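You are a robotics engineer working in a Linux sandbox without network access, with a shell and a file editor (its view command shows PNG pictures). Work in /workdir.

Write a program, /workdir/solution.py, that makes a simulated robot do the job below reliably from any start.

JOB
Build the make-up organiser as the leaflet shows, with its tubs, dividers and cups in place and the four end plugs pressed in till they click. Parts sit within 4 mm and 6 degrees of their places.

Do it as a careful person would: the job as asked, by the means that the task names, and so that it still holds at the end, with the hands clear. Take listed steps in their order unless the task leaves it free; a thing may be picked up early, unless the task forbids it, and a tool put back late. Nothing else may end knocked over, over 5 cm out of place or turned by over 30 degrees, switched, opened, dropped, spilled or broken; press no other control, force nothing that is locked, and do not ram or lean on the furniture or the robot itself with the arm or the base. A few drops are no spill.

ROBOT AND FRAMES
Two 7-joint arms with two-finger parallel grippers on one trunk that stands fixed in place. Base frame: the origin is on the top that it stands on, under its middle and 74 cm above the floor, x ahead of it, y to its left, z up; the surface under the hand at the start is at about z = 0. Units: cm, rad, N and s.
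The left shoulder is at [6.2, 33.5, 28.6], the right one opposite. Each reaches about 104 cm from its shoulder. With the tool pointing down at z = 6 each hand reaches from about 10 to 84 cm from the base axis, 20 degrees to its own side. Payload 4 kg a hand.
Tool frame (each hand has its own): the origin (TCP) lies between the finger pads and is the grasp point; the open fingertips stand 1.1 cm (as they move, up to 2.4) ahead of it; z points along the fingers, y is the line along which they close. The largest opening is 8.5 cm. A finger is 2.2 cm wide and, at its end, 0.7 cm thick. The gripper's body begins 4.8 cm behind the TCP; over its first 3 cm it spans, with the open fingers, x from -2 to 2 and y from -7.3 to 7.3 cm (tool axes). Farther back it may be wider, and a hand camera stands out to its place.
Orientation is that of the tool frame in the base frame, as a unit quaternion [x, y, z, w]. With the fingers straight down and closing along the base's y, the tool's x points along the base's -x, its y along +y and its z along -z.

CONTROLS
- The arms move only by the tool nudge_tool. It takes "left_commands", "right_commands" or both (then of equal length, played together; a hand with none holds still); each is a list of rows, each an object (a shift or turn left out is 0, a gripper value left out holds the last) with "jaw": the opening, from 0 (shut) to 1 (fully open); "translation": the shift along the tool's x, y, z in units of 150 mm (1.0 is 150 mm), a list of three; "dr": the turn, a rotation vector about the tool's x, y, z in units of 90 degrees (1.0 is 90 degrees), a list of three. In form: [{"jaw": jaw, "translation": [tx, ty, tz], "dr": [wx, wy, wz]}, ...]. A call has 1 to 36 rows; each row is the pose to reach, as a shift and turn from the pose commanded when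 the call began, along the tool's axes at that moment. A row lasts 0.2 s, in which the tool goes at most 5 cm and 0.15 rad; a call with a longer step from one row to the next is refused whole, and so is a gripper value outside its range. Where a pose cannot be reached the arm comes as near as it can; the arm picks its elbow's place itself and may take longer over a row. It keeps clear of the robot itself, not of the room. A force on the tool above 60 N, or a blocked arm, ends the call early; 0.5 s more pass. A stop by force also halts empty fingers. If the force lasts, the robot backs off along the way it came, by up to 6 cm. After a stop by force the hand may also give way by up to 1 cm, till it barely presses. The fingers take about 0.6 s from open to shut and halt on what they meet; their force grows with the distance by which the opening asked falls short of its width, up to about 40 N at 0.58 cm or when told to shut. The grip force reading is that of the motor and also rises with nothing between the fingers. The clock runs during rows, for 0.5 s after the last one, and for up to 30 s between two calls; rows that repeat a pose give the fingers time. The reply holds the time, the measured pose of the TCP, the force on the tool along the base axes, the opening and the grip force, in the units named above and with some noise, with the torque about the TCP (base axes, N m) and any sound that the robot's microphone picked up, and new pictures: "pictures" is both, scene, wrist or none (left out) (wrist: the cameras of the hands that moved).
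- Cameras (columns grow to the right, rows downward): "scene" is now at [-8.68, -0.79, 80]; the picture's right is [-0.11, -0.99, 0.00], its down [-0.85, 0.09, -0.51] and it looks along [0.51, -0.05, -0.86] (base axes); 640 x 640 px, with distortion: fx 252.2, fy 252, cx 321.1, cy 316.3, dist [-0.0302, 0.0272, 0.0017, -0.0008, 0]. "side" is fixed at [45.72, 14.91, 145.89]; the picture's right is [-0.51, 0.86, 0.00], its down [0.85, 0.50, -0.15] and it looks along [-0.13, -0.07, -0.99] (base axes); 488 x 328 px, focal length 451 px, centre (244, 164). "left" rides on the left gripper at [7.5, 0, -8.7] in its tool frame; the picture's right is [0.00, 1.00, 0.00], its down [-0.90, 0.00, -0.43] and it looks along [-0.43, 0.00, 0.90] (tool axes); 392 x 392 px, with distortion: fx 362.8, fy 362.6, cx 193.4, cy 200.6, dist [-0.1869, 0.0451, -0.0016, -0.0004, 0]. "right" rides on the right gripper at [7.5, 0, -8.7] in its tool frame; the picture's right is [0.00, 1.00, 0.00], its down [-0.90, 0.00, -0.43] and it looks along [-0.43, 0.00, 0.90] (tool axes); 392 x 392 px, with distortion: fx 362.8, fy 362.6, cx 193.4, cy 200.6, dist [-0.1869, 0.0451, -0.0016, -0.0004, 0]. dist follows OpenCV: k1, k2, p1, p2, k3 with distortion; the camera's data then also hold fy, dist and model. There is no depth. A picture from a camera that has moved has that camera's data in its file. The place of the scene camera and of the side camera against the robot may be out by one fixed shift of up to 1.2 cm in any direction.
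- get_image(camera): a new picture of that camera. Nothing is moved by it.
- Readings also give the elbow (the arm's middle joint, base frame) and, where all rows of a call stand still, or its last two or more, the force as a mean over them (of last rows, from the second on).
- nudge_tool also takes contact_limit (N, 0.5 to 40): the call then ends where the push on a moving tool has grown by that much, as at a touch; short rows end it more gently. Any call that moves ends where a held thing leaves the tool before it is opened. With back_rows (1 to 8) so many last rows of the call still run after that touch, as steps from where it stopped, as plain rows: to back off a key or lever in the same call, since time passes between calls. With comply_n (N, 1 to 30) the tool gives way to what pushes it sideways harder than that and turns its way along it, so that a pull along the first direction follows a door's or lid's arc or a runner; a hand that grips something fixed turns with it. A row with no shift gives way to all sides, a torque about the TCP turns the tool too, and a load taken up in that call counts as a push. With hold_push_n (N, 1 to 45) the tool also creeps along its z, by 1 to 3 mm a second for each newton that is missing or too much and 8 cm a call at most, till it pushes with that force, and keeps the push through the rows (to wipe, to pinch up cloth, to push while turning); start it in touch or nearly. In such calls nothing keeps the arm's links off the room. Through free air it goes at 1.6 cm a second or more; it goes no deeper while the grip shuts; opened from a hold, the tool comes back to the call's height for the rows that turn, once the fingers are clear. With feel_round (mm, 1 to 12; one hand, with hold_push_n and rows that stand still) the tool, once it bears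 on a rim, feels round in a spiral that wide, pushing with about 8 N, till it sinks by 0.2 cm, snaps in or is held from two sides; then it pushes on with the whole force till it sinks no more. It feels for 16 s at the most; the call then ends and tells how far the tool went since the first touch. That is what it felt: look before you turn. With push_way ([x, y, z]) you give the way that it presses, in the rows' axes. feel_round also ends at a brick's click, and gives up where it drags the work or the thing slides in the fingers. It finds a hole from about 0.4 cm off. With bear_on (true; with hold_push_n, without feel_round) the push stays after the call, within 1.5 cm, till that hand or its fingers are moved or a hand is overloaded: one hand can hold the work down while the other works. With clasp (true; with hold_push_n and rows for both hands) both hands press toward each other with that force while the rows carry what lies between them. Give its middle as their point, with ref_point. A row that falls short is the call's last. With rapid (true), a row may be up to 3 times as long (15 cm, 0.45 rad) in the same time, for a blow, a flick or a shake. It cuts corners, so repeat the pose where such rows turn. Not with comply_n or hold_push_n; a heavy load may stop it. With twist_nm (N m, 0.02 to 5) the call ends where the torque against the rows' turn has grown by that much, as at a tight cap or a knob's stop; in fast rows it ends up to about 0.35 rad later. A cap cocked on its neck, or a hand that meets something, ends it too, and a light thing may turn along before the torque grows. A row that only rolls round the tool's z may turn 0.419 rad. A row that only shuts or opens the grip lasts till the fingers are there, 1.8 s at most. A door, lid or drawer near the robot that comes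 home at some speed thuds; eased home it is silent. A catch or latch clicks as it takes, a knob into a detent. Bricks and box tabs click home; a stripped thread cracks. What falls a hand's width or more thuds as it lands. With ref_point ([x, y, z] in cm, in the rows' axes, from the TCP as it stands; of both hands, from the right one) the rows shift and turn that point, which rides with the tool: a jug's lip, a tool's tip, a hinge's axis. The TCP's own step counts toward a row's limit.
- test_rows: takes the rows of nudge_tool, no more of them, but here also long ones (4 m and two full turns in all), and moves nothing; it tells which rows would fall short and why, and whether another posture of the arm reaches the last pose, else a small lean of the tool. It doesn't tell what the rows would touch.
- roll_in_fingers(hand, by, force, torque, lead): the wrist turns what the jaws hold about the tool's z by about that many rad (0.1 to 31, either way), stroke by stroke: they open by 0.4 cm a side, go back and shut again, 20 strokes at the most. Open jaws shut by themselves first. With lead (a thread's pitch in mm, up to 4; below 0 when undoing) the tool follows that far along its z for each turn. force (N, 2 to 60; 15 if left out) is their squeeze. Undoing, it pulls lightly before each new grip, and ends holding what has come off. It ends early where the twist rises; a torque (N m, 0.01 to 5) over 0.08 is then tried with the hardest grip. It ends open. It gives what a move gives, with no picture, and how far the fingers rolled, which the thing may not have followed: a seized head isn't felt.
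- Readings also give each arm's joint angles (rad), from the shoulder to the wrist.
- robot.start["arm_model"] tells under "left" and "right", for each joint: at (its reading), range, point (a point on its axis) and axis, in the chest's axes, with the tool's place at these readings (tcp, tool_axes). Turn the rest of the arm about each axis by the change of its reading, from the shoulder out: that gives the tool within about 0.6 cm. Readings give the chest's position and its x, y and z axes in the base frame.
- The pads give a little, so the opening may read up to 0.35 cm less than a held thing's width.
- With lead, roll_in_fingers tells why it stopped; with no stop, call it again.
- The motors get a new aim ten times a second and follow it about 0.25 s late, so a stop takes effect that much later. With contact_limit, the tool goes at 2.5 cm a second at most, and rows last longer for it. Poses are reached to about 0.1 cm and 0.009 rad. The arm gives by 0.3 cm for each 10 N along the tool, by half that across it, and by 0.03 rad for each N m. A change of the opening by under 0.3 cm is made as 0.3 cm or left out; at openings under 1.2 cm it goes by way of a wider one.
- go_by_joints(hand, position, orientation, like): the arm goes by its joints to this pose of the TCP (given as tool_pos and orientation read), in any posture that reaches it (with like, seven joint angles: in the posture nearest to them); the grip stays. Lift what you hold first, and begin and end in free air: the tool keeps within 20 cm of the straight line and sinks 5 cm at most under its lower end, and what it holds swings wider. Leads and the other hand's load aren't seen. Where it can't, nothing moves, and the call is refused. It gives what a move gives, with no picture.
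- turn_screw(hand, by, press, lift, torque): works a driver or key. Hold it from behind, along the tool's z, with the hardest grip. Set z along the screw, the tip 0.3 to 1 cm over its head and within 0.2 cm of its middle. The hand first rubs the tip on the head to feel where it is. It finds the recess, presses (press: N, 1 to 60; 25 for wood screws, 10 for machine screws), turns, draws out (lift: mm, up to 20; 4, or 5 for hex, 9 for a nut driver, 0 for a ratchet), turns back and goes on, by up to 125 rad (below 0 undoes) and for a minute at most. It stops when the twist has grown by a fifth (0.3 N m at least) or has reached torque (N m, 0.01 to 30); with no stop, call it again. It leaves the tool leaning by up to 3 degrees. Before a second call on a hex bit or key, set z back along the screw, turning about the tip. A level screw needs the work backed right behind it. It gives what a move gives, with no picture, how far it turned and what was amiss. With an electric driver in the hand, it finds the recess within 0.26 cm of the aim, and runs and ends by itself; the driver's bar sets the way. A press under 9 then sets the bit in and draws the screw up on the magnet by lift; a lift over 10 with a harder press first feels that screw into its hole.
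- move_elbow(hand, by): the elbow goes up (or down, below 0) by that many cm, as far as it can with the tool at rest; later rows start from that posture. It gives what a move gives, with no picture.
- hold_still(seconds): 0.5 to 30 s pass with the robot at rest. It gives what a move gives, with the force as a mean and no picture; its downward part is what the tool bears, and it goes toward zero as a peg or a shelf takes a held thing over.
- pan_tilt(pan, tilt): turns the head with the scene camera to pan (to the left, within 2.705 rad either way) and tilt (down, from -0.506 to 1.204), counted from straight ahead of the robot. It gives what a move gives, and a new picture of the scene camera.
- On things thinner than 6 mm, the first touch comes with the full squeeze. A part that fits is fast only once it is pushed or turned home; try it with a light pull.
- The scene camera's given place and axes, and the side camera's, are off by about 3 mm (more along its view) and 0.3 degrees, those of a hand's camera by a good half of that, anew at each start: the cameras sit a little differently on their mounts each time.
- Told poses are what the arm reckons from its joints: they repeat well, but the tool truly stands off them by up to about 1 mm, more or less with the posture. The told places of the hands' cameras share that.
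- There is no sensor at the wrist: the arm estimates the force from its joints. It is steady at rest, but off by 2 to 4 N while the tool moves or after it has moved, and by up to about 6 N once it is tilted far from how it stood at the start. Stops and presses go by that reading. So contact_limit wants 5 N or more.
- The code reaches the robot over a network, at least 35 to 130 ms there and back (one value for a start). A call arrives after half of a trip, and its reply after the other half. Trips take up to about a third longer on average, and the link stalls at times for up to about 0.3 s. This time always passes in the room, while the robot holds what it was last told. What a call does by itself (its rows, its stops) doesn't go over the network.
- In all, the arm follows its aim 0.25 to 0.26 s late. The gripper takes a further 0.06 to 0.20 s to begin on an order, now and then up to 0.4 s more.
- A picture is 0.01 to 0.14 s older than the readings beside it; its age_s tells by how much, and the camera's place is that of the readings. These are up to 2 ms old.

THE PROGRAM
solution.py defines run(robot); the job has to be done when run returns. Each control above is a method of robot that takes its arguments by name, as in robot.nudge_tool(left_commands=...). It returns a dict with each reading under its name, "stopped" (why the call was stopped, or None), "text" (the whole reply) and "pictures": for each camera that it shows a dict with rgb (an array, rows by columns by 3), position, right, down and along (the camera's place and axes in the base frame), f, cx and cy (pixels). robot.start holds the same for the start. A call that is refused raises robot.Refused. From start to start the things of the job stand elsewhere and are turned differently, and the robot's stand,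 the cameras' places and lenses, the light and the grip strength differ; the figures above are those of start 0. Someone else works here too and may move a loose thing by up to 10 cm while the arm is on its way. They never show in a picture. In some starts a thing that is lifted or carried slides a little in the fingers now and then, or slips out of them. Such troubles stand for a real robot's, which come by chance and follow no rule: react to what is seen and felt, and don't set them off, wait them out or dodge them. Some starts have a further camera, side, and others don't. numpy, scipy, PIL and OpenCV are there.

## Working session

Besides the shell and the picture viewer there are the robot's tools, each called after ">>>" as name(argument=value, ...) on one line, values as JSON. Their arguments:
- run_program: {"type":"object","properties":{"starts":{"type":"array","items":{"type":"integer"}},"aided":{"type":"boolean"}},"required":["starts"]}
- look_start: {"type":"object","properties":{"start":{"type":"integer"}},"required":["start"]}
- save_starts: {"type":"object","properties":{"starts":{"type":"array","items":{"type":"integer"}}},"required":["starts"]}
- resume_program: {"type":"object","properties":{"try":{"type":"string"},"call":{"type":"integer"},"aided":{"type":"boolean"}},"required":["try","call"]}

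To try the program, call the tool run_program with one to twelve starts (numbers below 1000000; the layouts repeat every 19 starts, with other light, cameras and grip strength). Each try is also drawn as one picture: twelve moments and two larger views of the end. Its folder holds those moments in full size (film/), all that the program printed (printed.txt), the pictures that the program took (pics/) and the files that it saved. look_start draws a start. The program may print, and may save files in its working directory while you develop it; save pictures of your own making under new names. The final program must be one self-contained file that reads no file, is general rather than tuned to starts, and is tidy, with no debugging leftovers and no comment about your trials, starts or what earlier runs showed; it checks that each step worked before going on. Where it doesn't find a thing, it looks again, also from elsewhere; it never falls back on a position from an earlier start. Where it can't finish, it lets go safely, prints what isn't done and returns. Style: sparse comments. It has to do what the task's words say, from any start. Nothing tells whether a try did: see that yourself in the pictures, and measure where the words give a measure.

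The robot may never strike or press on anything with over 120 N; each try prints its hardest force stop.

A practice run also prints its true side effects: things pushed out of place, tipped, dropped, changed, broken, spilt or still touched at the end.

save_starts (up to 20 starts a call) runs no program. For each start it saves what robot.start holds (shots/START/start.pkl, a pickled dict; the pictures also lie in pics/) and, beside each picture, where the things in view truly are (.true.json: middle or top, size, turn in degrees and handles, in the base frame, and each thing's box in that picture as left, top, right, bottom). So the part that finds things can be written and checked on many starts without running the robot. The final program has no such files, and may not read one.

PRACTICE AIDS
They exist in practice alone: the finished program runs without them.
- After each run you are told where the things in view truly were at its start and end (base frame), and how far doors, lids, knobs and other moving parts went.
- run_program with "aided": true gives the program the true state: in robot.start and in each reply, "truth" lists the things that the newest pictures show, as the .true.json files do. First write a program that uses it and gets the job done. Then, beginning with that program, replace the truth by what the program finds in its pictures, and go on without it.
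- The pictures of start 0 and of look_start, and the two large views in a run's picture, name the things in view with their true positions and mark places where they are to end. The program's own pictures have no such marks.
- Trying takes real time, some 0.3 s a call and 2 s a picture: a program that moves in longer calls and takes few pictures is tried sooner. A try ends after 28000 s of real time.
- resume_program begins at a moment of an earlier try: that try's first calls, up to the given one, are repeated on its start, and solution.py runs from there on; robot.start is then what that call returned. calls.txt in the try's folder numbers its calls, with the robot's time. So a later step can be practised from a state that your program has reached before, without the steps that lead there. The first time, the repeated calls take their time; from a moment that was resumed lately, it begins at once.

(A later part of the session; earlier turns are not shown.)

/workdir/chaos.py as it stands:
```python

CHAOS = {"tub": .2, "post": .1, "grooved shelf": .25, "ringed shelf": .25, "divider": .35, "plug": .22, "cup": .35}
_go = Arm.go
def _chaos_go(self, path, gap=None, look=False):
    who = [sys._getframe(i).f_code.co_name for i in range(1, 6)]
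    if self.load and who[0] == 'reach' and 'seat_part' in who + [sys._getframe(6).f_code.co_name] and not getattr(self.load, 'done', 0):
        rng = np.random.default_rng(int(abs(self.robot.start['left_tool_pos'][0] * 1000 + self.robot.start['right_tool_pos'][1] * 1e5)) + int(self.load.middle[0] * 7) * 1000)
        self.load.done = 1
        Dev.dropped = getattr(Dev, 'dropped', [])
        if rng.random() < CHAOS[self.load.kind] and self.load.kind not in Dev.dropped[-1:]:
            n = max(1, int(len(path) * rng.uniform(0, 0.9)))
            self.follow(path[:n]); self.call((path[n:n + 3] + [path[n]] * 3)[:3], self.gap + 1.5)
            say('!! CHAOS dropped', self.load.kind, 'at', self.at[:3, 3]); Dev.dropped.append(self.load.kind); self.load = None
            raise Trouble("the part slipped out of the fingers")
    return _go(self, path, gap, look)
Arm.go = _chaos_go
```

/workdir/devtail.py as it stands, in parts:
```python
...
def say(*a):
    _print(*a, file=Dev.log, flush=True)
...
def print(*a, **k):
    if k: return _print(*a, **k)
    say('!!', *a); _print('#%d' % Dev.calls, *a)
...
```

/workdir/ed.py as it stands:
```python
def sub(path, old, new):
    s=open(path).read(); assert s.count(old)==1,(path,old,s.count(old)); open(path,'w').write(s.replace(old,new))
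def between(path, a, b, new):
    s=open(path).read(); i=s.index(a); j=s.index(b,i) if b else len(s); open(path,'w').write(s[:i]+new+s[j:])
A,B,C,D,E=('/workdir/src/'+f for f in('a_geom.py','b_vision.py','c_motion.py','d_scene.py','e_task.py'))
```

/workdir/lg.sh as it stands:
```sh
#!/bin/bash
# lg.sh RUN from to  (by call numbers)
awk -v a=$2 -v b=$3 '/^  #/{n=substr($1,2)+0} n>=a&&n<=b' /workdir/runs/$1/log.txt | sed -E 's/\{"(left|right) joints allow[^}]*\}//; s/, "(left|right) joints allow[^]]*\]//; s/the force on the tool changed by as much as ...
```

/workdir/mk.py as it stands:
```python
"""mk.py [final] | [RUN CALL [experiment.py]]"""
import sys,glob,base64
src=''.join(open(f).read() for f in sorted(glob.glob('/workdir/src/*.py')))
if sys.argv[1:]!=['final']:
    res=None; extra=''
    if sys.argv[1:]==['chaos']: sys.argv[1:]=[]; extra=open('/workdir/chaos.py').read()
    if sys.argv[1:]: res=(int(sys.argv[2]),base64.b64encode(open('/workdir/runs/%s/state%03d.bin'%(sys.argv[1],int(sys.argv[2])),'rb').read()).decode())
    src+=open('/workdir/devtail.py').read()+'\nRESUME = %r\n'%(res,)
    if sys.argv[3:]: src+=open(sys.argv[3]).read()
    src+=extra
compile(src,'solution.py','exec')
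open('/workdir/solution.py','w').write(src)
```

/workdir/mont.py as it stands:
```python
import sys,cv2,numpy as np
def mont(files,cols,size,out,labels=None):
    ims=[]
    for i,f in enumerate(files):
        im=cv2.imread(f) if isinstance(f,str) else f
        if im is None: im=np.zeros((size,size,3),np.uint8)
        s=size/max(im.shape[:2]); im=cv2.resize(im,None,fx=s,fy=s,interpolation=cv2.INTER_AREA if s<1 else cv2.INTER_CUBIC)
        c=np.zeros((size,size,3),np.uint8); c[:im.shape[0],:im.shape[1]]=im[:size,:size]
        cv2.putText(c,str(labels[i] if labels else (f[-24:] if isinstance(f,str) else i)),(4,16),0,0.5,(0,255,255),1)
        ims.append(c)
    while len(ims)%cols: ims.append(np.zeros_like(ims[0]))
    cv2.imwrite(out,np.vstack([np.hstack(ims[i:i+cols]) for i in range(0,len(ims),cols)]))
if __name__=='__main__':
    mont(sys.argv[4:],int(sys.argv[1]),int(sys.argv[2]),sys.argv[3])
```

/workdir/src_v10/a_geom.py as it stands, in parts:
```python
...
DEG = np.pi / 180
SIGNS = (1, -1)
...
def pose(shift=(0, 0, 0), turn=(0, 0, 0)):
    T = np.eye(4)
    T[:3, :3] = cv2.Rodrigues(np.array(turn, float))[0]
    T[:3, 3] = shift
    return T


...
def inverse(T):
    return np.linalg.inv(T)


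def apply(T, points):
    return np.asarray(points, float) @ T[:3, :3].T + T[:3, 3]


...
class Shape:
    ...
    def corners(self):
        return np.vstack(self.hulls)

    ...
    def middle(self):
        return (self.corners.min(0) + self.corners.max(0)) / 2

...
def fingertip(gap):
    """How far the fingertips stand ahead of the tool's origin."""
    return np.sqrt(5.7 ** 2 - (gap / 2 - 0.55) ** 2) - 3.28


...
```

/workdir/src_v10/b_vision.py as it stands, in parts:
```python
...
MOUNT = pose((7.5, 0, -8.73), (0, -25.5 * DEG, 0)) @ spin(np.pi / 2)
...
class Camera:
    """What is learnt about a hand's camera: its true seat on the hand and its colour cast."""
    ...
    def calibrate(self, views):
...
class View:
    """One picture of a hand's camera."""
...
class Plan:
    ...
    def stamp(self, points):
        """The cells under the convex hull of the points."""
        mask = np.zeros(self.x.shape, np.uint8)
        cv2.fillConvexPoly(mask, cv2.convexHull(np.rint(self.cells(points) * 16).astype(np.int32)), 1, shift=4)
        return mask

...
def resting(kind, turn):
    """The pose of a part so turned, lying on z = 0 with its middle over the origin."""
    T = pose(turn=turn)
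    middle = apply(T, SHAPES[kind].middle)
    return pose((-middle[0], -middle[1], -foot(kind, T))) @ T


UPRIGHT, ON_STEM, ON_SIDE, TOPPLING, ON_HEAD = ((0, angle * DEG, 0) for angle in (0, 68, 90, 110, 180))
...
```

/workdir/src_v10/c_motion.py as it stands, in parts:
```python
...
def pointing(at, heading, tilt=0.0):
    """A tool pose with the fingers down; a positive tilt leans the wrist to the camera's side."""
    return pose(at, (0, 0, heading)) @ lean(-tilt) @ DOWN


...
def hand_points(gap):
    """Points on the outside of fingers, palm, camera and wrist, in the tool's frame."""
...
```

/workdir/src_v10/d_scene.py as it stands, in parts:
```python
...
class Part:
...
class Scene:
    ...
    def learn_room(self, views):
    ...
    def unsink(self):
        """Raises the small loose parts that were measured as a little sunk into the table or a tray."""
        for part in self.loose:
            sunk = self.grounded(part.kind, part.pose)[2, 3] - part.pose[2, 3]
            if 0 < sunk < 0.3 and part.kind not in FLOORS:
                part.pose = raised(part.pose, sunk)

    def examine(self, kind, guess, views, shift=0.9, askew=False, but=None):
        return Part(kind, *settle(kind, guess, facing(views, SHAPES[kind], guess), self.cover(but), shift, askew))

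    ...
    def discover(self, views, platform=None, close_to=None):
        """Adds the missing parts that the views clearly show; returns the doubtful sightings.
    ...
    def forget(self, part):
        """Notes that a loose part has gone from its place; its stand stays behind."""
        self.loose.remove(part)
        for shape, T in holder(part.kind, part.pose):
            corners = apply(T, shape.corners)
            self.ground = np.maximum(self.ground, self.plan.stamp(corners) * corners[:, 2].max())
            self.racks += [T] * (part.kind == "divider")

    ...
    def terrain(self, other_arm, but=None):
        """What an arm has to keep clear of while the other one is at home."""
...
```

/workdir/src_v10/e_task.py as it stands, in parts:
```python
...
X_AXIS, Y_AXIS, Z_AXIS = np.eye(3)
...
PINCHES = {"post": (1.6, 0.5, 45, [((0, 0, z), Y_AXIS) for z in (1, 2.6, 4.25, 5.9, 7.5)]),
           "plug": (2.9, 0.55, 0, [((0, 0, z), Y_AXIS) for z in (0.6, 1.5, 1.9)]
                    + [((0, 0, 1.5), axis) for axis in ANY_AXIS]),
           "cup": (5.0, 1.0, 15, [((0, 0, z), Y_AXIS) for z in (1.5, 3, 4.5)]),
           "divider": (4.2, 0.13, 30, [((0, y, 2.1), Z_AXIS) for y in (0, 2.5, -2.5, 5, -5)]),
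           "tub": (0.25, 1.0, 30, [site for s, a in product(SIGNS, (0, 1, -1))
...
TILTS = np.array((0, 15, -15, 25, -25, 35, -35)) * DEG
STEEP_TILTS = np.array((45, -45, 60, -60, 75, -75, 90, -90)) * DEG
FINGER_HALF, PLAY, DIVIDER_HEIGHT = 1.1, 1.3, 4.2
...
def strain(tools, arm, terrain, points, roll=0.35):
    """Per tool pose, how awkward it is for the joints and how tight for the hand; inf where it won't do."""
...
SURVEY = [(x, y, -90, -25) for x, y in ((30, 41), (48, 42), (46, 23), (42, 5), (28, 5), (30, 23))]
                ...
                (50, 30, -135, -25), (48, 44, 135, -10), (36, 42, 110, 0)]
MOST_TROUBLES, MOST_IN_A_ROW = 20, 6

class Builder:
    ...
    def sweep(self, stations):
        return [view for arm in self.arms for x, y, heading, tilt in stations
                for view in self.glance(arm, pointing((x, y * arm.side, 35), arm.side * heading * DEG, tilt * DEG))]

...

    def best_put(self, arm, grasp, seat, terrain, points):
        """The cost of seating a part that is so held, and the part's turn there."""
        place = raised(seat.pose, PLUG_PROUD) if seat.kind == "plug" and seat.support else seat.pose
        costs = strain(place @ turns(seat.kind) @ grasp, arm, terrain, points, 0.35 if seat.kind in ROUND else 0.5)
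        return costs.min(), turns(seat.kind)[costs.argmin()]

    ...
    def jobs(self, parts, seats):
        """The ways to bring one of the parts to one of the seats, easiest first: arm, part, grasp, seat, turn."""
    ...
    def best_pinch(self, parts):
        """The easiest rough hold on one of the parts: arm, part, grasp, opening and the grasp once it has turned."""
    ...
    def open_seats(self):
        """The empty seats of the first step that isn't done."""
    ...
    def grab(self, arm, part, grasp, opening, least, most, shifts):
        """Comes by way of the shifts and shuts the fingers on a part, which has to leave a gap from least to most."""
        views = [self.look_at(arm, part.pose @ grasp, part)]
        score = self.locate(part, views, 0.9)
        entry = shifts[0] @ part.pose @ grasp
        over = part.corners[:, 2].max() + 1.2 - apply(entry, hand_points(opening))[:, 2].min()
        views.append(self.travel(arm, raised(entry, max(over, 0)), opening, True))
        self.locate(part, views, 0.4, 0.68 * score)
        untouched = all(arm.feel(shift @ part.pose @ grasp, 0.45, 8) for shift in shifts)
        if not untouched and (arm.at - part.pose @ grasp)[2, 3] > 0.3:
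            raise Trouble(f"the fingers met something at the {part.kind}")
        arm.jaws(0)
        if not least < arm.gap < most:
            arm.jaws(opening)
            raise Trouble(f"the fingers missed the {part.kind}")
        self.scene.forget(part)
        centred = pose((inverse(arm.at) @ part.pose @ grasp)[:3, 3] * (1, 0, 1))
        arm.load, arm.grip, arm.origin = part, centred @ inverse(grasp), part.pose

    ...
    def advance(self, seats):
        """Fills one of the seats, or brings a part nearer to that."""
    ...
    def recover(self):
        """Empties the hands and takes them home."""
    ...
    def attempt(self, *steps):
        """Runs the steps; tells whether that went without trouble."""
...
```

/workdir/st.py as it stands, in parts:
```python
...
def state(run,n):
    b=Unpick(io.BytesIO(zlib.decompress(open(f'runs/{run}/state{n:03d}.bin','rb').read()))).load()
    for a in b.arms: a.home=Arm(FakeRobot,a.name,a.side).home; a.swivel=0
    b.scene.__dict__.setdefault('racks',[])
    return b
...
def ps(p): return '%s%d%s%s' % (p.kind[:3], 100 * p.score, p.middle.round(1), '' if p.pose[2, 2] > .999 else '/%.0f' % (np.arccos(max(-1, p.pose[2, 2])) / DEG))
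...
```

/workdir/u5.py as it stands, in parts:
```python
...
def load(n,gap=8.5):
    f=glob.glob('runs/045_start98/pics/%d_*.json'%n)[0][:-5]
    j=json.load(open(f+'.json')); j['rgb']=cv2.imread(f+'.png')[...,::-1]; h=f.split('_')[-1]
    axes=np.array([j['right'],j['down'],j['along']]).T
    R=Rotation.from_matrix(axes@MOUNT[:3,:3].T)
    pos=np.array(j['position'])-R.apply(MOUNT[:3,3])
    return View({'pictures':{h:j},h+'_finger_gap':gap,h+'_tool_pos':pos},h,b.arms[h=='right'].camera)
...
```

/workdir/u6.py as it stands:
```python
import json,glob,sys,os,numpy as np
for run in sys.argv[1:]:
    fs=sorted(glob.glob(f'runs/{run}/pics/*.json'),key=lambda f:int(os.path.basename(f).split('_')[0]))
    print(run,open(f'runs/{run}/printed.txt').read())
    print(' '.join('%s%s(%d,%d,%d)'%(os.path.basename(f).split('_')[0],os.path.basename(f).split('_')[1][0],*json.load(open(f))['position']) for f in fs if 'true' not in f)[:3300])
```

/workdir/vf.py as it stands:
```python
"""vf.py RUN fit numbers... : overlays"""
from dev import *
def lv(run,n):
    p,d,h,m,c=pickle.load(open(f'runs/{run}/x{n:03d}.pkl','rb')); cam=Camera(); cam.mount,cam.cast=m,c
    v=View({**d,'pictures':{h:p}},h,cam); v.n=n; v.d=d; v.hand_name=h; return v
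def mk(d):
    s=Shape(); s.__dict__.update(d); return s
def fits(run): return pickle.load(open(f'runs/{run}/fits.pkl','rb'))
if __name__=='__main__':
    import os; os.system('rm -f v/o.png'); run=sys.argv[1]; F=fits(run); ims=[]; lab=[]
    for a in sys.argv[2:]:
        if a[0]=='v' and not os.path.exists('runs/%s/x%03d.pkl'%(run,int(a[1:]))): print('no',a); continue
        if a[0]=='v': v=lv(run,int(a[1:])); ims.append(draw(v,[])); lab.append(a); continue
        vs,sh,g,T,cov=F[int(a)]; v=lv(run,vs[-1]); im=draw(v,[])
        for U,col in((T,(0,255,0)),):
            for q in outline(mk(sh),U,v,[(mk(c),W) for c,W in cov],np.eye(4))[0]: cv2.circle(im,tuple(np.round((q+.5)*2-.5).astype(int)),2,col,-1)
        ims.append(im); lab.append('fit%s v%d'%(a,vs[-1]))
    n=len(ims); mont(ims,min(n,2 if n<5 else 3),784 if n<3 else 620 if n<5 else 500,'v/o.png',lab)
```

View /workdir/v/o.png

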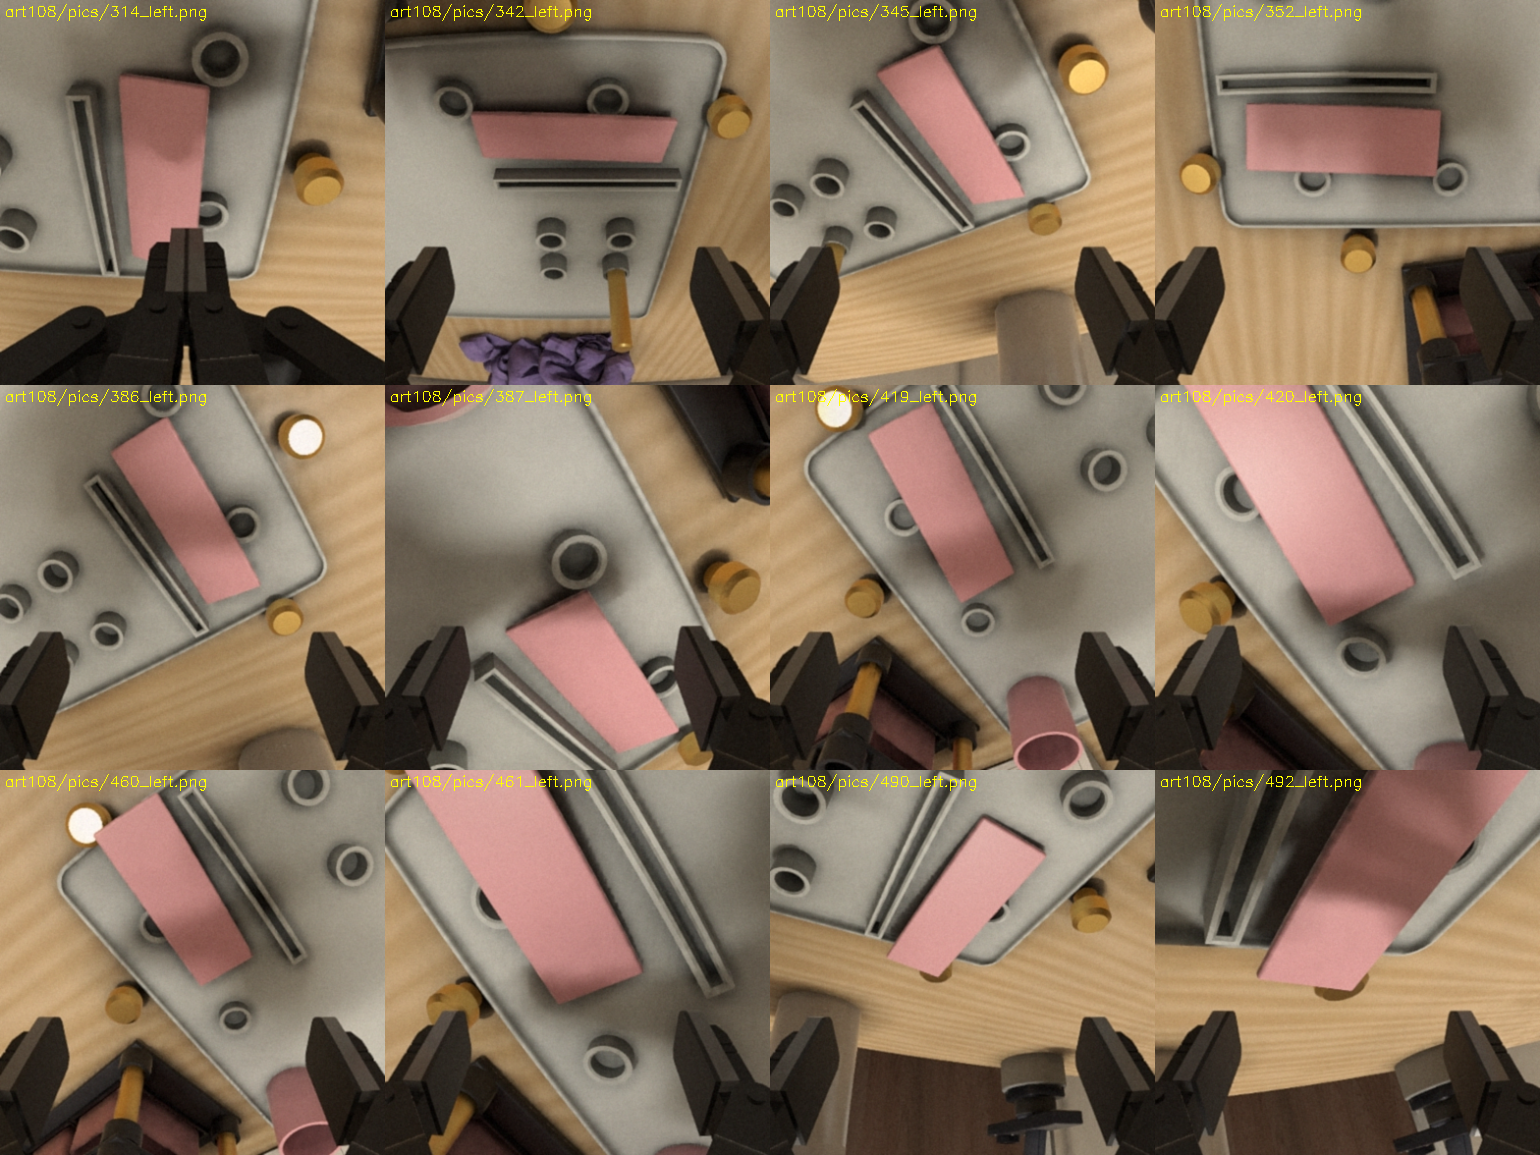

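```bash
cd /workdir && cat > fin.py <<'E'
"""offline views of a final-build run"""
from st import *
import json,glob
def loadv(run,n,cams,gap=8.5):
    f=[f for f in glob.glob('runs/%s/pics/%03d_*.json'%(run,n)) if 'true' not in f][0][:-5]
    j=json.load(open(f+'.json')); j['rgb']=cv2.imread(f+'.png')[...,::-1]; h=f.split('_')[-1]
    axes=np.array([j['right'],j['down'],j['along']]).T
    R=Rotation.from_matrix(axes@MOUNT[:3,:3].T)
    pos=np.array(j['position'])-R.apply(MOUNT[:3,3])
    return View({'pictures':{h:j},h+'_finger_gap':gap,h+'_tool_pos':pos},h,cams[h=='right'])
def numbers(run): return sorted({int(os.path.basename(f).split('_')[0]) for f in glob.glob(f'runs/{run}/pics/*.png')}-{0})
def first(run):
    cams=[Camera(),Camera()]; sc=Scene(); views=[loadv(run,n,cams) for n in numbers(run)[:12]]
    for c in cams: c.calibrate([v for v in views if v.camera is c])
    sc.learn_room(views); return sc,cams,views
E
cat > u8.py <<'E'
from fin import *
for run in sys.argv[1:]:
    sc,cams,views=first(run); d=sc.discover(views)
    print(run,[ps(p) for p in sc.parts if p.kind=='post'],'DOUBT',[ps(p) for p in d[:5]])
E
timeout 560 python u8.py 045_start88 045_start91 051_start107; python u6.py 051_start107 | tail -c 2700
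```

```text
045_start88 ['pos76[27.2 35.1  4.8]', 'pos72[ 25.7 -30.    4.7]', 'pos72[21.5 39.8  4.8]', 'pos72[ 26.  -25.2   4.7]', 'pos71[27.1 40.   4.7]', 'pos70[21.6 35.   4.8]', 'pos67[ 20.4 -24.8   4.7]', 'pos64[ 20.1 -29.7   4.7]'] DOUBT ['plu77[31.2 20.6  1.8]', 'plu76[21.5 23.8  1.8]', 'plu75[ 27.3 -14.9   1.8]', 'plu74[ 31.9 -13.6   1.8]', 'div60[ 23.5 -19.2   2.6]']
045_start91 ['pos71[28.8 42.4  4.7]', 'pos70[ 27.3 -27.7   4.7]', 'pos70[23.2 42.3  4.7]', 'pos68[23.2 47.2  4.8]', 'pos68[ 27.5 -22.9   4.7]', 'pos66[28.8 47.2  4.7]', 'pos63[ 21.9 -22.6   4.8]'] DOUBT ['plu70[33.2 25.7  1.2]', 'plu64[ 35.2 -10.1   1.7]', 'plu62[22.2 30.7  1.8]', 'plu61[ 26.7 -13.4   1.7]', 'div61[ 24.9 -17.    2.6]']
051_start107 ['pos74[27.3 35.3  4.8]', 'pos72[27.2 40.1  4.8]', 'pos71[21.6 40.   4.8]', 'pos70[21.7 35.2  4.7]', 'pos69[ 26.2 -25.3   4.7]', 'pos68[ 25.9 -30.1   4.7]', 'pos66[ 20.3 -29.7   4.7]', 'pos62[ 20.6 -24.9   4.8]'] DOUBT ['plu75[31.2 20.8  1.8]', 'plu73[21.5 23.9  1.8]', 'plu71[ 32.1 -13.6   1.7]', 'plu70[ 27.5 -14.9   1.7]', 'plu59[ 27.5 -15.1   1.7]/180']
the fingers.
Trouble: no post can be taken up.
Trouble: the right arm finds no free way.
The organiser is built.

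000l(40,25,34) 000s(-8,0,80) 000s(-26,64,84) 000r(36,-12,39) 011l(30,44,46) 012l(48,45,46) 014l(46,26,46) 015l(42,8,46) 017l(28,8,46) 018l(30,26,46) 024r(30,-44,46) 026r(48,-45,46) 027r(46,-26,46) 029r(42,-8,46) 030r(28,-8,46) 032r(30,-26,46) 041l(29,24,21) 050l(36,11,19) 055l(22,15,19) 072r(30,-10,21) 080r(37,-22,19) 084r(41,-8,19) 092l(19,27,21) 108l(21,13,19) 113l(32,23,19) 116l(31,-16,21) 119l(37,46,18) 120l(35,50,13) 128l(38,-6,11) 134l(34,-7,18) 138r(38,-37,15) 139r(34,-40,11) 146r(57,-34,8) 153r(50,-28,19) 156r(51,-38,28) 161r(43,-12,31) 166r(30,-6,28) 167r(57,-29,24) 169r(57,-29,16) 174r(23,-3,15) 180r(26,0,22) 189l(21,4,22) 192l(36,10,19) 194l(26,-6,19) 197l(36,26,20) 198l(35,27,17) 203l(32,4,17) 210l(30,44,46) 211l(48,45,46) 212l(45,26,46) 213l(42,8,46) 214l(28,8,46) 217l(30,26,46) 222r(29,-44,46) 223r(48,-45,46) 224r(46,-26,46) 225r(42,-8,46) 227r(28,-8,46) 228r(30,-26,46) 234l(48,18,21) 239l(40,3,18) 242l(34,14,18) 248l(38,45,20) 249l(37,44,17) 256l(34,0,16) 262l(33,0,20) 265r(34,-16,20) 266r(33,-17,17) 270r(42,10,16) 272r(42,10,16) 276r(42,10,16) 281r(42,12,20) 282r(38,-28,19) 283r(36,-28,17) 287r(29,4,16) 293r(31,3,20) 294r(33,-17,17) 295r(30,-18,15) 299r(31,-6,14) 305r(34,-7,17) 312l(19,4,28) 323l(55,44,29) 325l(53,51,16) 339l(22,-1,23) 344l(19,4,37) 351r(38,-20,19) 352r(35,-19,13) 357r(33,16,21) 362r(33,19,28) 366l(39,29,19) 367l(37,29,13) 372l(27,-8,21) 377l(27,-9,28) 381l(29,49,20) 382l(28,48,17) 393l(29,7,25) 398l(27,6,29) 406l(36,37,17) 408l(33,36,15) 412l(48,8,23) 417l(50,10,26) 419r(34,-25,17) 420r(31,-26,15) 427r(26,0,23) 432r(28,-2,26) 435l(30,44,46) 436l(48,45,46) 437l(46,26,46) 438l(42,8,46) 439l(28,8,46) 440l(30,26,46) 445r(30,-44,46) 446r(48,-45,46) 447r(46,-26,46) 448r(42,-8,46) 449r(28,-8,46) 450r(30,-26,46) 455l(30,44,46) 456l(47,45,46) 457l(46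,26,46) 458l(42,8,46) 459l(28,8,46) 460l(30,26,46) 466r(30,-44,46) 467r(48,-45,46) 468r(46,-26,46) 469r(42,-8,46) 470r(28,-8,46) 472r(30,-26,46) 481l(45,14,26) 482l(45,10,16) 492l(35,37,15) 516l(40,44,21) 525l(31,29,18) 552l(27,46,18) 567l(34,6,38) 574l(46,51,16) 575l(46,51,9) 588l(26,0,31) 593l(23,0,33) 600r(24,1,33) 605r(20,-12,30) 611r(15,8,30) 618r(19,4,37) 628r(37,-43,29) 629r(44,-44,16) 653r(22,-1,32) 658r(19,4,45) 662r(40,-12,19) 663r(41,-12,13) 669r(30,7,31) 681r(33,8,34) 693r(36,-12,19) 694r(36,-12,13) 699r(35,8,31) 704r(36,5,34) 715l(39,26,22) 716l(39,25,13) 721l(22,0,30) 726l(22,3,34) 737l(33,20,18) 738l(32,21,11) 742l(31,0,29) 748l(29,0,33) 757l(45,31,19) 758l(46,32,16) 763l(36,14,32) 768l(36,13,37) 772r(46,-19,19) 773r(47,-20,16) 777r(35,2,32) 784r(34,2,37)
```

```bash
cd /workdir && grep -n "^== post\|job .* pos" runs/046_start88/log.txt | tail -8 | cut -c1-120; cat > u9.py <<'E'
from fin import *
n=int(sys.argv[1]); b=state('046_start88',n); sc=b.scene; seats=b.open_seats()
print([ps(p) for p in sc.loose if p.kind=='post'],[s.pose[:3,3] for s in seats])
post=[p for p in sc.loose if p.kind=='post'][0]
for x in (19.6,19.8,20,20.2,20.4):
    row=[]
    for y in (-29.5,-29.8,-30.1):
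        post.pose=pose((x,y,.47)); row.append((len(b.jobs([post],seats)),bool(b.best_pinch([post]))))
    print(x,row)
E
N=$(grep "^== post" runs/046_start88/log.txt | tail -1 | awk '{print $NF}'); timeout 500 python u9.py $N
```

```text
418:== post after call 335
419:   job left pos73[27.2 40.   4.8] tilt 25 in part 25 open 2.9 pick
446:== post after call 357
447:   job left pos74[21.6 39.9  4.8] tilt 25 in part 25 open 2.9 pick
475:== post after call 380
476:   job left pos71[21.7 35.1  4.8] tilt 35 in part 35 open 2.9 pick
495:== post after call 394
496:   job right pos64[ 20.1 -29.7   4.8] tilt 35 in part 35 open 2.9 pick
['pos64[ 20.1 -29.7   4.8]'] [array([20.69, -0.93,  9.7 ])]
19.6 [(8, True), (6, True), (5, True)]
19.8 [(8, True), (6, True), (5, True)]
20 [(8, True), (6, True), (6, True)]
20.2 [(8, True), (6, True), (6, True)]
20.4 [(8, True), (6, True), (6, True)]
```

```bash
cd /workdir && sed -n 275,440p runs/051_start108/calls.txt | awk 'NR>1{printf "%s:%.1f%s ",$1,$2-t,($4=="nudge_tool"?"":substr($4,1,1))}{t=$2}'; echo; grep "^== div\|^== post" runs/034_start51/log.txt; cat > u10.py <<'E'
from fin import *
run='051_start108'; sc,cams,views=first(run)
n=int(sys.argv[1]); b=state('034_start51',n); S=b.scene
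for a,c in zip(b.arms,cams): a.camera=c
S.rings=sc.rings; S.leaflet=sc.leaflet; S.trays=sc.trays; S.ground=sc.ground
print([ps(p) for p in S.loose])
d=[p for p in S.loose if p.kind=='divider' and p.middle[1]>0][0]; S.forget(d)
near=Part('divider',pose((31,27,.5))@resting('divider',ON_SIDE))
S.discover([loadv(run,n,cams) for n in (342,345,352)],close_to=near)
d=S.loose[-1]; print(ps(d)); print(d.pose); print(d.corners)
for ns in ((386,387),(419,420),(460,461),(490,492)):
    views=[loadv(run,n,cams,6.5) for n in ns]
    p=S.examine('divider',d.pose,views,.9,but=d); q=S.examine('divider',d.pose,views,.9,True,but=d)
    t=views[1].tool
    print(ns,ps(p),ps(q),'tool in part',(inverse(d.pose)@t)[:3,3],'y axis',(inverse(d.pose)@t)[:3,1],'z',(inverse(d.pose)@t)[:3,2])
E
timeout 500 python u10.py $(grep "^== div" runs/034_start51/log.txt | head -1 | awk '{print $NF}')
```

```text
276:2.8 277:2.9 278:2.7 279:2.5 280:1.5m 281:2.6 282:4.2 283:2.0 284:2.0g 285:4.9 286:2.4 287:2.7 288:2.9 289:2.7 290:2.5 291:2.7 292:11.6 293:2.1 294:1.7g 295:3.5 296:1.3 297:2.2 298:1.9 299:1.5 300:1.8 301:2.3 302:1.5 303:1.4 304:1.4 305:1.5 306:2.0 307:5.8 308:1.2 309:2.8 310:3.0 311:1.6 312:3.2 313:2.7 314:1.5 315:1.4 316:3.9 317:2.9 318:3.8 319:5.1 320:1.7 321:1.8 322:1.4 323:0.9 324:4.1 325:1.2m 326:1.2m 327:3.1 328:3.0 329:4.8 330:3.0 331:3.5 332:2.9m 333:4.1 334:3.0 335:3.0 336:2.8g 337:2.7 338:2.2 339:3.2 340:2.5 341:1.8 342:3.1 343:4.1 344:4.5 345:2.5 346:2.7 347:2.9 348:2.7 349:2.5 350:2.8 351:4.8 352:2.1 353:1.6g 354:4.1 355:2.5 356:2.7 357:2.9 358:2.7 359:2.5 360:1.6m 361:2.6 362:7.4 363:2.1 364:2.1g 365:4.1 366:1.1 367:1.2 368:1.3 369:1.2 370:2.2 371:3.2 372:2.7 373:2.0 374:1.8 375:2.9 376:1.2 377:1.3 378:1.2 379:3.4 380:1.3 381:4.4 382:2.5 383:1.0m 384:0.9m 385:2.6 386:1.7m 387:2.8 388:2.7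 389:2.5 390:2.8 391:4.2 392:2.0 393:4.1 394:2.4 395:2.8 396:2.8 397:2.8 398:2.5 399:1.5m 400:2.6 401:7.2 402:2.0 403:2.1g 404:3.3 405:1.2 406:1.3 407:1.2 408:1.4 409:1.8 410:3.2 411:2.2 412:2.7 413:1.5 414:1.4 415:3.2 416:1.8 417:4.3 418:2.4 419:2.7 420:2.9 421:2.8 422:2.5 423:1.5m 424:2.6 425:4.1 426:2.0 427:2.1g 428:4.2 429:2.4 430:2.7 431:2.9 432:2.9 433:2.5 434:2.7 435:7.0 436:2.0 437:4.0 438:1.7 439:2.1 440:4.3 
== post after call 115
== post after call 128
== post after call 142
== post after call 159
== divider after call 194
== divider after call 217
== post after call 234
== post after call 255
== post after call 272
== post after call 288
['rin77[ 45.7 -38.3   1.9]', 'cup79[48.3 25.4  3.5]', 'cup73[ 44.4 -15.1   3.5]', 'pos71[ 30.7 -29.6   4.8]', 'pos70[28.  37.4  4.8]', 'pos69[28.  42.2  4.8]', 'pos68[ 25.1 -28.9   4.8]', 'plu86[33.  19.7  1.3]', 'plu77[ 23.8 -13.4   1.8]', 'plu83[22.7 25.9  1.3]', 'plu81[36.6 -8.9  1.3]', 'div62[31.  31.5  2.6]', 'div61[ 29.4 -18.9   2.6]']
div67[32.1 28.   1.2]/74
[[-0.01  1.   -0.04 32.16]
 [-0.28 -0.04 -0.96 30.  ]
 [-0.96  0.    0.28  0.6 ]
 [ 0.    0.    0.    1.  ]]
[[26.17 30.28  0.75]
 [26.01 26.24  1.91]
 [38.16 29.82  0.79]
 [38.   25.78  1.95]
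 [26.17 30.18  0.41]
 [26.01 26.14  1.57]
 [38.16 29.72  0.45]
 [38.   25.68  1.61]]
(386, 387) div71[32.1 27.9  1.2]/74 div71[32.1 27.9  1.3]/74 tool in part [-4.37  6.22  3.41] y axis [-0.03 -0.48  0.88] z [ 0.99 -0.14 -0.04]
(419, 420) div59[31.3 27.7  1.1]/74 div77[31.  27.7  1.1]/80 tool in part [-4.27  5.05  3.97] y axis [ 0.05  0.54 -0.84] z [ 0.99 -0.16 -0.04]
(460, 461) div39[31.4 27.1  1.2]/74 div80[29.6 27.5  1.7]/84 tool in part [-4.19  3.55  4.22] y axis [ 0.04  0.5  -0.86] z [ 0.99 -0.15 -0.04]
(490, 492) div32[31.4 27.1  1.2]/74 div78[29.5 27.4  1.7]/87 tool in part [-4.82 -7.28  3.51] y axis [-0.02  0.48  0.88] z [ 0.89 -0.39  0.24]
```

```bash
cd /workdir && python - <<'E'
from ed import *
sub(E,'for y in (0, 2.5, -2.5, 5, -5)])','for y in (0, 2.2, -2.2, 4.2, -4.2)])')
sub(E,'''        if not untouched and (arm.at - part.pose @ grasp)[2, 3] > 0.3:
''','''        self.scene.forget(part)  # even a miss may shift it
        if not untouched and (arm.at - part.pose @ grasp)[2, 3] > 0.3:
''')
sub(E,'''missed the {part.kind}")
        self.scene.forget(part)
''','''missed the {part.kind}")
''')
sub(E,'MOST_TROUBLES, MOST_IN_A_ROW = 20, 6','MOST_TROUBLES, MOST_IN_A_ROW = 25, 12')
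E
grep -n "in_a_row" src/e_task.py
```

```text
190:        self.troubles = self.in_a_row = 0
400:                for i, cost in enumerate(costs + self.in_a_row * self.dice.random(len(costs))):
426:                costs += self.in_a_row * self.dice.random(len(tools))
448:                 + 4 * ramp(-arm.side * part.middle[1], 0, 25) + self.in_a_row * self.dice.random()
593:        costs += self.in_a_row * self.dice.random(costs.shape)
666:        kind, self.in_a_row = parts[0].kind, self.in_a_row + 0.5
667:        if self.in_a_row > MOST_IN_A_ROW:
704:        self.in_a_row = 0
745:            self.troubles, self.in_a_row = self.troubles + 1, self.in_a_row + 1
760:        while self.troubles < MOST_TROUBLES and self.in_a_row < MOST_IN_A_ROW:
```

```bash
cd /workdir && python - <<'E'
from ed import *
sub(E,'costs + self.in_a_row * self.dice.random(len(costs))','costs + self.variety(len(costs))')
sub(E,'costs += self.in_a_row * self.dice.random(len(tools))','costs += self.variety(len(tools))')
sub(E,'+ self.in_a_row * self.dice.random()\n','+ self.variety()\n')
sub(E,'costs += self.in_a_row * self.dice.random(costs.shape)','costs += self.variety(costs.shape)')
sub(E,'''    def best_put(self''','''    def variety(self, shape=None):
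        """Random costs, so that a way that keeps failing gives place to others."""
        return min(self.in_a_row, 6) * self.dice.random(shape)

    def best_put(self''')
E
cat > ex9.py <<'E'
def experiment(b):
    for a in b.arms: a.aim = a.at; a.camera = Camera(); a.load = None; say('at', a.at[:3, 3], a.gap)
    if any(.1 < a.gap < 4.5 for a in b.arms): return
    b.troubles = b.in_a_row = 0
    b.recover(); views = b.sweep(SURVEY)
    for a in b.arms: a.camera.calibrate([v for v in views if v.camera is a.camera])
    def dividers():
        while b.open_seats()[0].kind == 'divider': b.advance(b.open_seats())
    while b.in_a_row < MOST_IN_A_ROW and not b.attempt(b.recover, b.survey, dividers): pass
    b.attempt(b.recover); print('built', len(b.scene.built))
E
python mk.py 034_start51 194 ex9.py
```

```text
(no output)
```

>>> resume_program(try="051_start108", call=306)

```text
start 108: the program ran to its end; ended at 1526 s after 262 calls; force stops 0; side effects: none; picture: runs/052_start108/film.png
truly, at the start (base frame, cm): rack base middle [44.3, 7.8, 1.3], turned -83.0 degrees; grooved shelf middle [52.1, 40.4, 2.0], turned -93.0 degrees; ringed shelf middle [45.9, -38.4, 2.0], turned -2.0 degrees; rack post middle [28.2, 37.3, 4.8], turned -90.0 degrees; rack post middle [28.2, 42.1, 4.8], turned -90.0 degrees; rack post middle [33.8, 37.3, 4.8], turned -90.0 degrees; rack post middle [33.8, 42.1, 4.8], turned -90.0 degrees; little tub middle [31.0, 48.7, 2.5], turned -90.0 degrees; brush cup middle [48.5, 25.3, 3.5], turned -90.0 degrees; shelf divider middle [31.0, 31.5, 2.6], turned -90.0 degrees; rack post middle [25.9, -24.3, 4.8], turned -98.0 degrees; rack post middle [25.3, -29.0, 4.8], turned -98.0 degrees; rack post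 middle [31.5, -25.0, 4.8], turned -98.0 degrees; rack post middle [30.8, -29.8, 4.8], turned -98.0 degrees; little tub middle [27.2, -35.9, 2.5], turned -98.0 degrees; brush cup middle [44.6, -15.1, 3.5], turned 73.0 degrees
truly, at the end (base frame, cm): rack base middle [44.3, 7.7, 1.3], turned -82.0 degrees; grooved shelf middle [44.3, 7.7, 9.6], turned -82.0 degrees; ringed shelf middle [45.9, -38.4, 2.0], turned -2.0 degrees; rack post middle [50.8, -1.4, 5.1], turned 55.0 degrees; rack post middle [28.2, 42.1, 4.8], turned -90.0 degrees; rack post middle [48.2, 18.1, 5.1], turned -81.0 degrees; rack post middle [40.3, -2.8, 5.1], turned 158.0 degrees; little tub middle [43.8, 11.7, 2.8], turned 98.0 degrees; brush cup middle [48.5, 25.3, 3.5], turned -90.0 degrees; shelf divider middle [30.8, 27.2, 1.3], turned -107.0 degrees; rack post middle [26.0, -24.3, 4.8], turned -98.0 degrees; rack post middle [25.3, -29.0, 4.8], turned -98.0 degrees; rack post middle [37.7, 16.7, 5.1], turned 138.0 degrees; rack post middle [30.8, -29.8, 4.8], turned -98.0 degrees; little tub middle [44.9, 3.5, 2.8], turned -82.0 degrees; brush cup middle [44.6, -15.1, 3.5], turned 73.0 degrees
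#292 Trouble: the fingers missed the divider.
#328 Trouble: no divider can be taken up.
#349 Trouble: no divider can be taken up.
#371 Trouble: no divider can be taken up.
#391 Trouble: no divider can be taken up.
#412 Trouble: no divider can be taken up.
#432 Trouble: no divider can be taken up.
#453 Trouble: no divider can be taken up.
#456 built 9
#456 calls 456 real 611 s
```

```bash
cd /workdir && python mk.py final; grep -n "^at\|job\|found v\|==\|!!\|passed its limit\|heard\|measure_seated" runs/052_start108/log.txt | cut -c1-190
```

```text
1:at [32.   26.64 13.8 ] 8.47
2:at [ 45.01 -42.99  31.99] 8.5
3:== recover after call 194
25:== recover after call 215
48:    fit0 measure_seated v[223, 222, 224, 234] d [ 0.27 -0.13 -0.82] r [ 0.5 -0.3  0. ] s 0.04 at [43.89 11.1   8.87]
49:    fit1 measure_seated v[223, 234, 224] d [ 0.05  0.23 -0.22] r [ 0.8 -0.4  0. ] s 0.09 at [44.53  4.73  9.47]
51:   found v220-237 on None: pos68[ 26.  -24.3   4.7] DOUBT div68[32.  27.9  1.2]/106 div68[32.  27.9  1.2]/107 div66[32.  27.9  0.7]/90 MISSING ['divider']
67:   found v243-252 on None: div74[32.  27.9  1.2]/74 DOUBT  MISSING []
68:== divider after call 252
69:   job right div61[ 29.4 -18.9   2.6] tilt 15 in part 15 open 1.7 pick
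98:    fit6 measure_seated v[277] d [-0.03  0.04  0.05] r [ 1.1  0.8 -0.1] s 0.85 at [43.76 11.05  9.74]
99:== divider after call 277
100:   job left div74[32.  27.9  1.3]/74 tilt 16 in part 88 open 7.4 pull_out
116:!! Trouble: the fingers missed the divider.
117:== recover after call 292
139:    fit7 measure_seated v[302, 311, 303] d [-0.09  0.22 -0.6 ] r [-0.2 -0.5  0.4] s 0.07 at [44.61  4.43  9.08]
141:   found v299-313 on None:  DOUBT div65[30.8 27.3  1.2]/110 div29[33.9 26.3  1.1]/109 MISSING ['divider']
157:   found v319-328 on None: div74[30.8 27.2  1.3]/70 DOUBT  MISSING []
158:== divider after call 328
159:!! Trouble: no divider can be taken up.
160:== recover after call 328
182:    fit9 measure_seated v[336, 347, 337] d [-0.14  0.1  -0.38] r [-0.3 -0.1 -0.2] s 0.08 at [44.64  4.41  9.31]
184:   found v333-349 on None:  DOUBT  MISSING []
185:== divider after call 349
186:!! Trouble: no divider can be taken up.
187:== recover after call 349
210:    fit11 measure_seated v[357, 368, 358] d [-0.14  0.12 -0.42] r [ 0.2 -0.3 -0.3] s 0.07 at [44.63  4.43  9.26]
212:   found v354-371 on None:  DOUBT  MISSING []
213:== divider after call 371
214:!! Trouble: no divider can be taken up.
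215:== recover after call 371
236:    fit13 measure_seated v[379, 388, 380] d [-0.08  0.11 -0.82] r [-0.1 -0.1  0.1] s 0.09 at [44.69  4.44  8.87]
238:   found v376-391 on None:  DOUBT  MISSING []
239:== divider after call 391
240:!! Trouble: no divider can be taken up.
241:== recover after call 391
263:    fit15 measure_seated v[399, 409, 400] d [-0.1   0.12 -0.42] r [-0.5  0.6  0.2] s 0.07 at [44.64  4.41  9.28]
265:   found v396-412 on None:  DOUBT  MISSING []
266:== divider after call 412
267:!! Trouble: no divider can be taken up.
268:== recover after call 412
289:    fit17 measure_seated v[420, 429, 421] d [-0.09  0.14 -0.49] r [-0.3  0.4  0.2] s 0.07 at [44.65  4.47  9.2 ]
291:   found v417-432 on None:  DOUBT  MISSING []
292:== divider after call 432
293:!! Trouble: no divider can be taken up.
294:== recover after call 432
316:    fit19 measure_seated v[440, 450, 441] d [-0.12  0.07 -0.65] r [-0.1  0.3  0.2] s 0.09 at [44.63  4.38  9.04]
318:   found v437-453 on None:  DOUBT  MISSING []
319:== divider after call 453
320:!! Trouble: no divider can be taken up.
321:== recover after call 453
325:!! built 9
326:!! calls 456 real 611 s
```

```bash
cd /workdir && ./lg.sh 052_start108 286 292 170; cat > u11.py <<'E'
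from st import *
for n in (277,328):
    b=state('052_start108',n); sc=b.scene; sc.unsink()
    part=[p for p in sc.loose if p.kind=='divider'][0]; print(ps(part)); print(part.corners[:4])
    arm=b.arms[0]; terrain=b.terrain(arm,part)
    width,inside,_,sites=PINCHES['divider']
    for share in (1,.5,0,-.5):
      for play in (1.3,.65):
        row=[]
        for skew in np.arange(-30,31,15)*DEG:
            tips=[]
            for (site,axis),sign in product(sites,SIGNS):
                at,(x,y,slope)=apply(part.pose,site),part.pose[:3,:3]@axis*sign
                roll=np.arcsin(slope); low=abs(np.sin(roll*(1-share)))*width/2
                frame=pose(at,(0,0,np.arctan2(-x,y)+skew))@pose(turn=share*roll*X_AXIS)@pose((0,0,-low))
                tips+=[frame@pointing((0,0,0),0,t) for t in np.r_[TILTS,STEEP_TILTS[:4]]]
            ends=[pose((s*(FINGER_HALF-inside),0,inside-fingertip(width))) for s in (0,1,-1)]
            tools=np.array([t@e for t,e in product(tips,ends)])
            opening=width/np.cos(skew)+2*FINGER_HALF*abs(np.tan(skew))+play
            c=strain(tools,arm,terrain,hand_points(opening),.5); row.append(int(np.isfinite(c).sum()))
        print(share,play,row)
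    h=terrain.levels[0]; ys,xs=slice(int((18+84)/.2),int((42+84)/.2)),slice(int((18+4)/.2),int((46+4)/.2))
    im=cv2.cvtColor((np.clip(h,0,3)*80).astype(np.uint8),cv2.COLOR_GRAY2BGR)
    im[sc.plan.stamp(part.corners)>0,2]=255
    cv2.imwrite('v/h%d.png'%n,cv2.resize(im[ys,xs],None,fx=4,fy=4,interpolation=0))
E
python u11.py; python mont.py 3 520 v/o.png v/h277.png v/h328.png $(ls runs/052_start108/pics/*_left.png | tail -44 | head -1)
```

```text
 #286 1039/214s l n3 at [35.29 30.2 18.17] F [. 2. -2.] gap 8.47 q3 .3 ey 31 
 #287 1041/215s l n4 at [33.5 27.79 15.22] F [-1. 2. -1.] gap 8.47 q3 .4 ey 30 
 #288 1043/216s l n6 at [33.15 27.25 14.03] F [1. 1. 1.] gap 8.47 q3 .4 ey 29 
 #289 1046/219s l n11 at [37.32 27.78 5.84] F [1. . -2.] gap 7.49 q3 .2 ey 31 
 #290 1049/221s l n9 {lim8} at [37.36 27.89 2.97] F [1. 2. 4.] gap 7.53 q3 .2 ey 32 
 #291 1050/224s l n3 at [37.47 27.96 3.17] F [3. 3. 8.] gap .00 q3 .2 ey 32 
 #292 1053/227s l n3 at [37.46 27.95 3.15] F [-. 3. -2.] gap 7.49 q3 .2 ey 32 
!! Trouble: the fingers missed the divider.
== recover after call 292
div74[32.  27.9  1.3]/74
[[26.06 30.23  0.85]
 [25.91 26.19  2.  ]
 [38.06 29.77  0.87]
 [37.9  25.74  2.03]]
1 1.3 [2, 0, 0, 0, 0]
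1 0.65 [0, 0, 0, 0, 0]
0.5 1.3 [2, 0, 0, 0, 0]
0.5 0.65 [2, 0, 0, 0, 0]
0 1.3 [0, 0, 0, 0, 0]
0 0.65 [0, 0, 0, 0, 0]
-0.5 1.3 [0, 0, 0, 0, 0]
-0.5 0.65 [0, 0, 0, 0, 0]
div74[30.8 27.2  1.4]/70
[[25.63 30.92  0.86]
 [24.47 27.15  2.3 ]
 [37.1  27.39  0.84]
 [35.94 23.62  2.28]]
1 1.3 [0, 0, 0, 0, 0]
1 0.65 [0, 0, 0, 0, 0]
0.5 1.3 [12, 5, 0, 0, 1]
0.5 0.65 [12, 0, 0, 0, 0]
0 1.3 [0, 0, 2, 2, 1]
0 0.65 [0, 0, 0, 2, 2]
-0.5 1.3 [0, 0, 0, 0, 0]
-0.5 0.65 [0, 0, 0, 0, 0]
```

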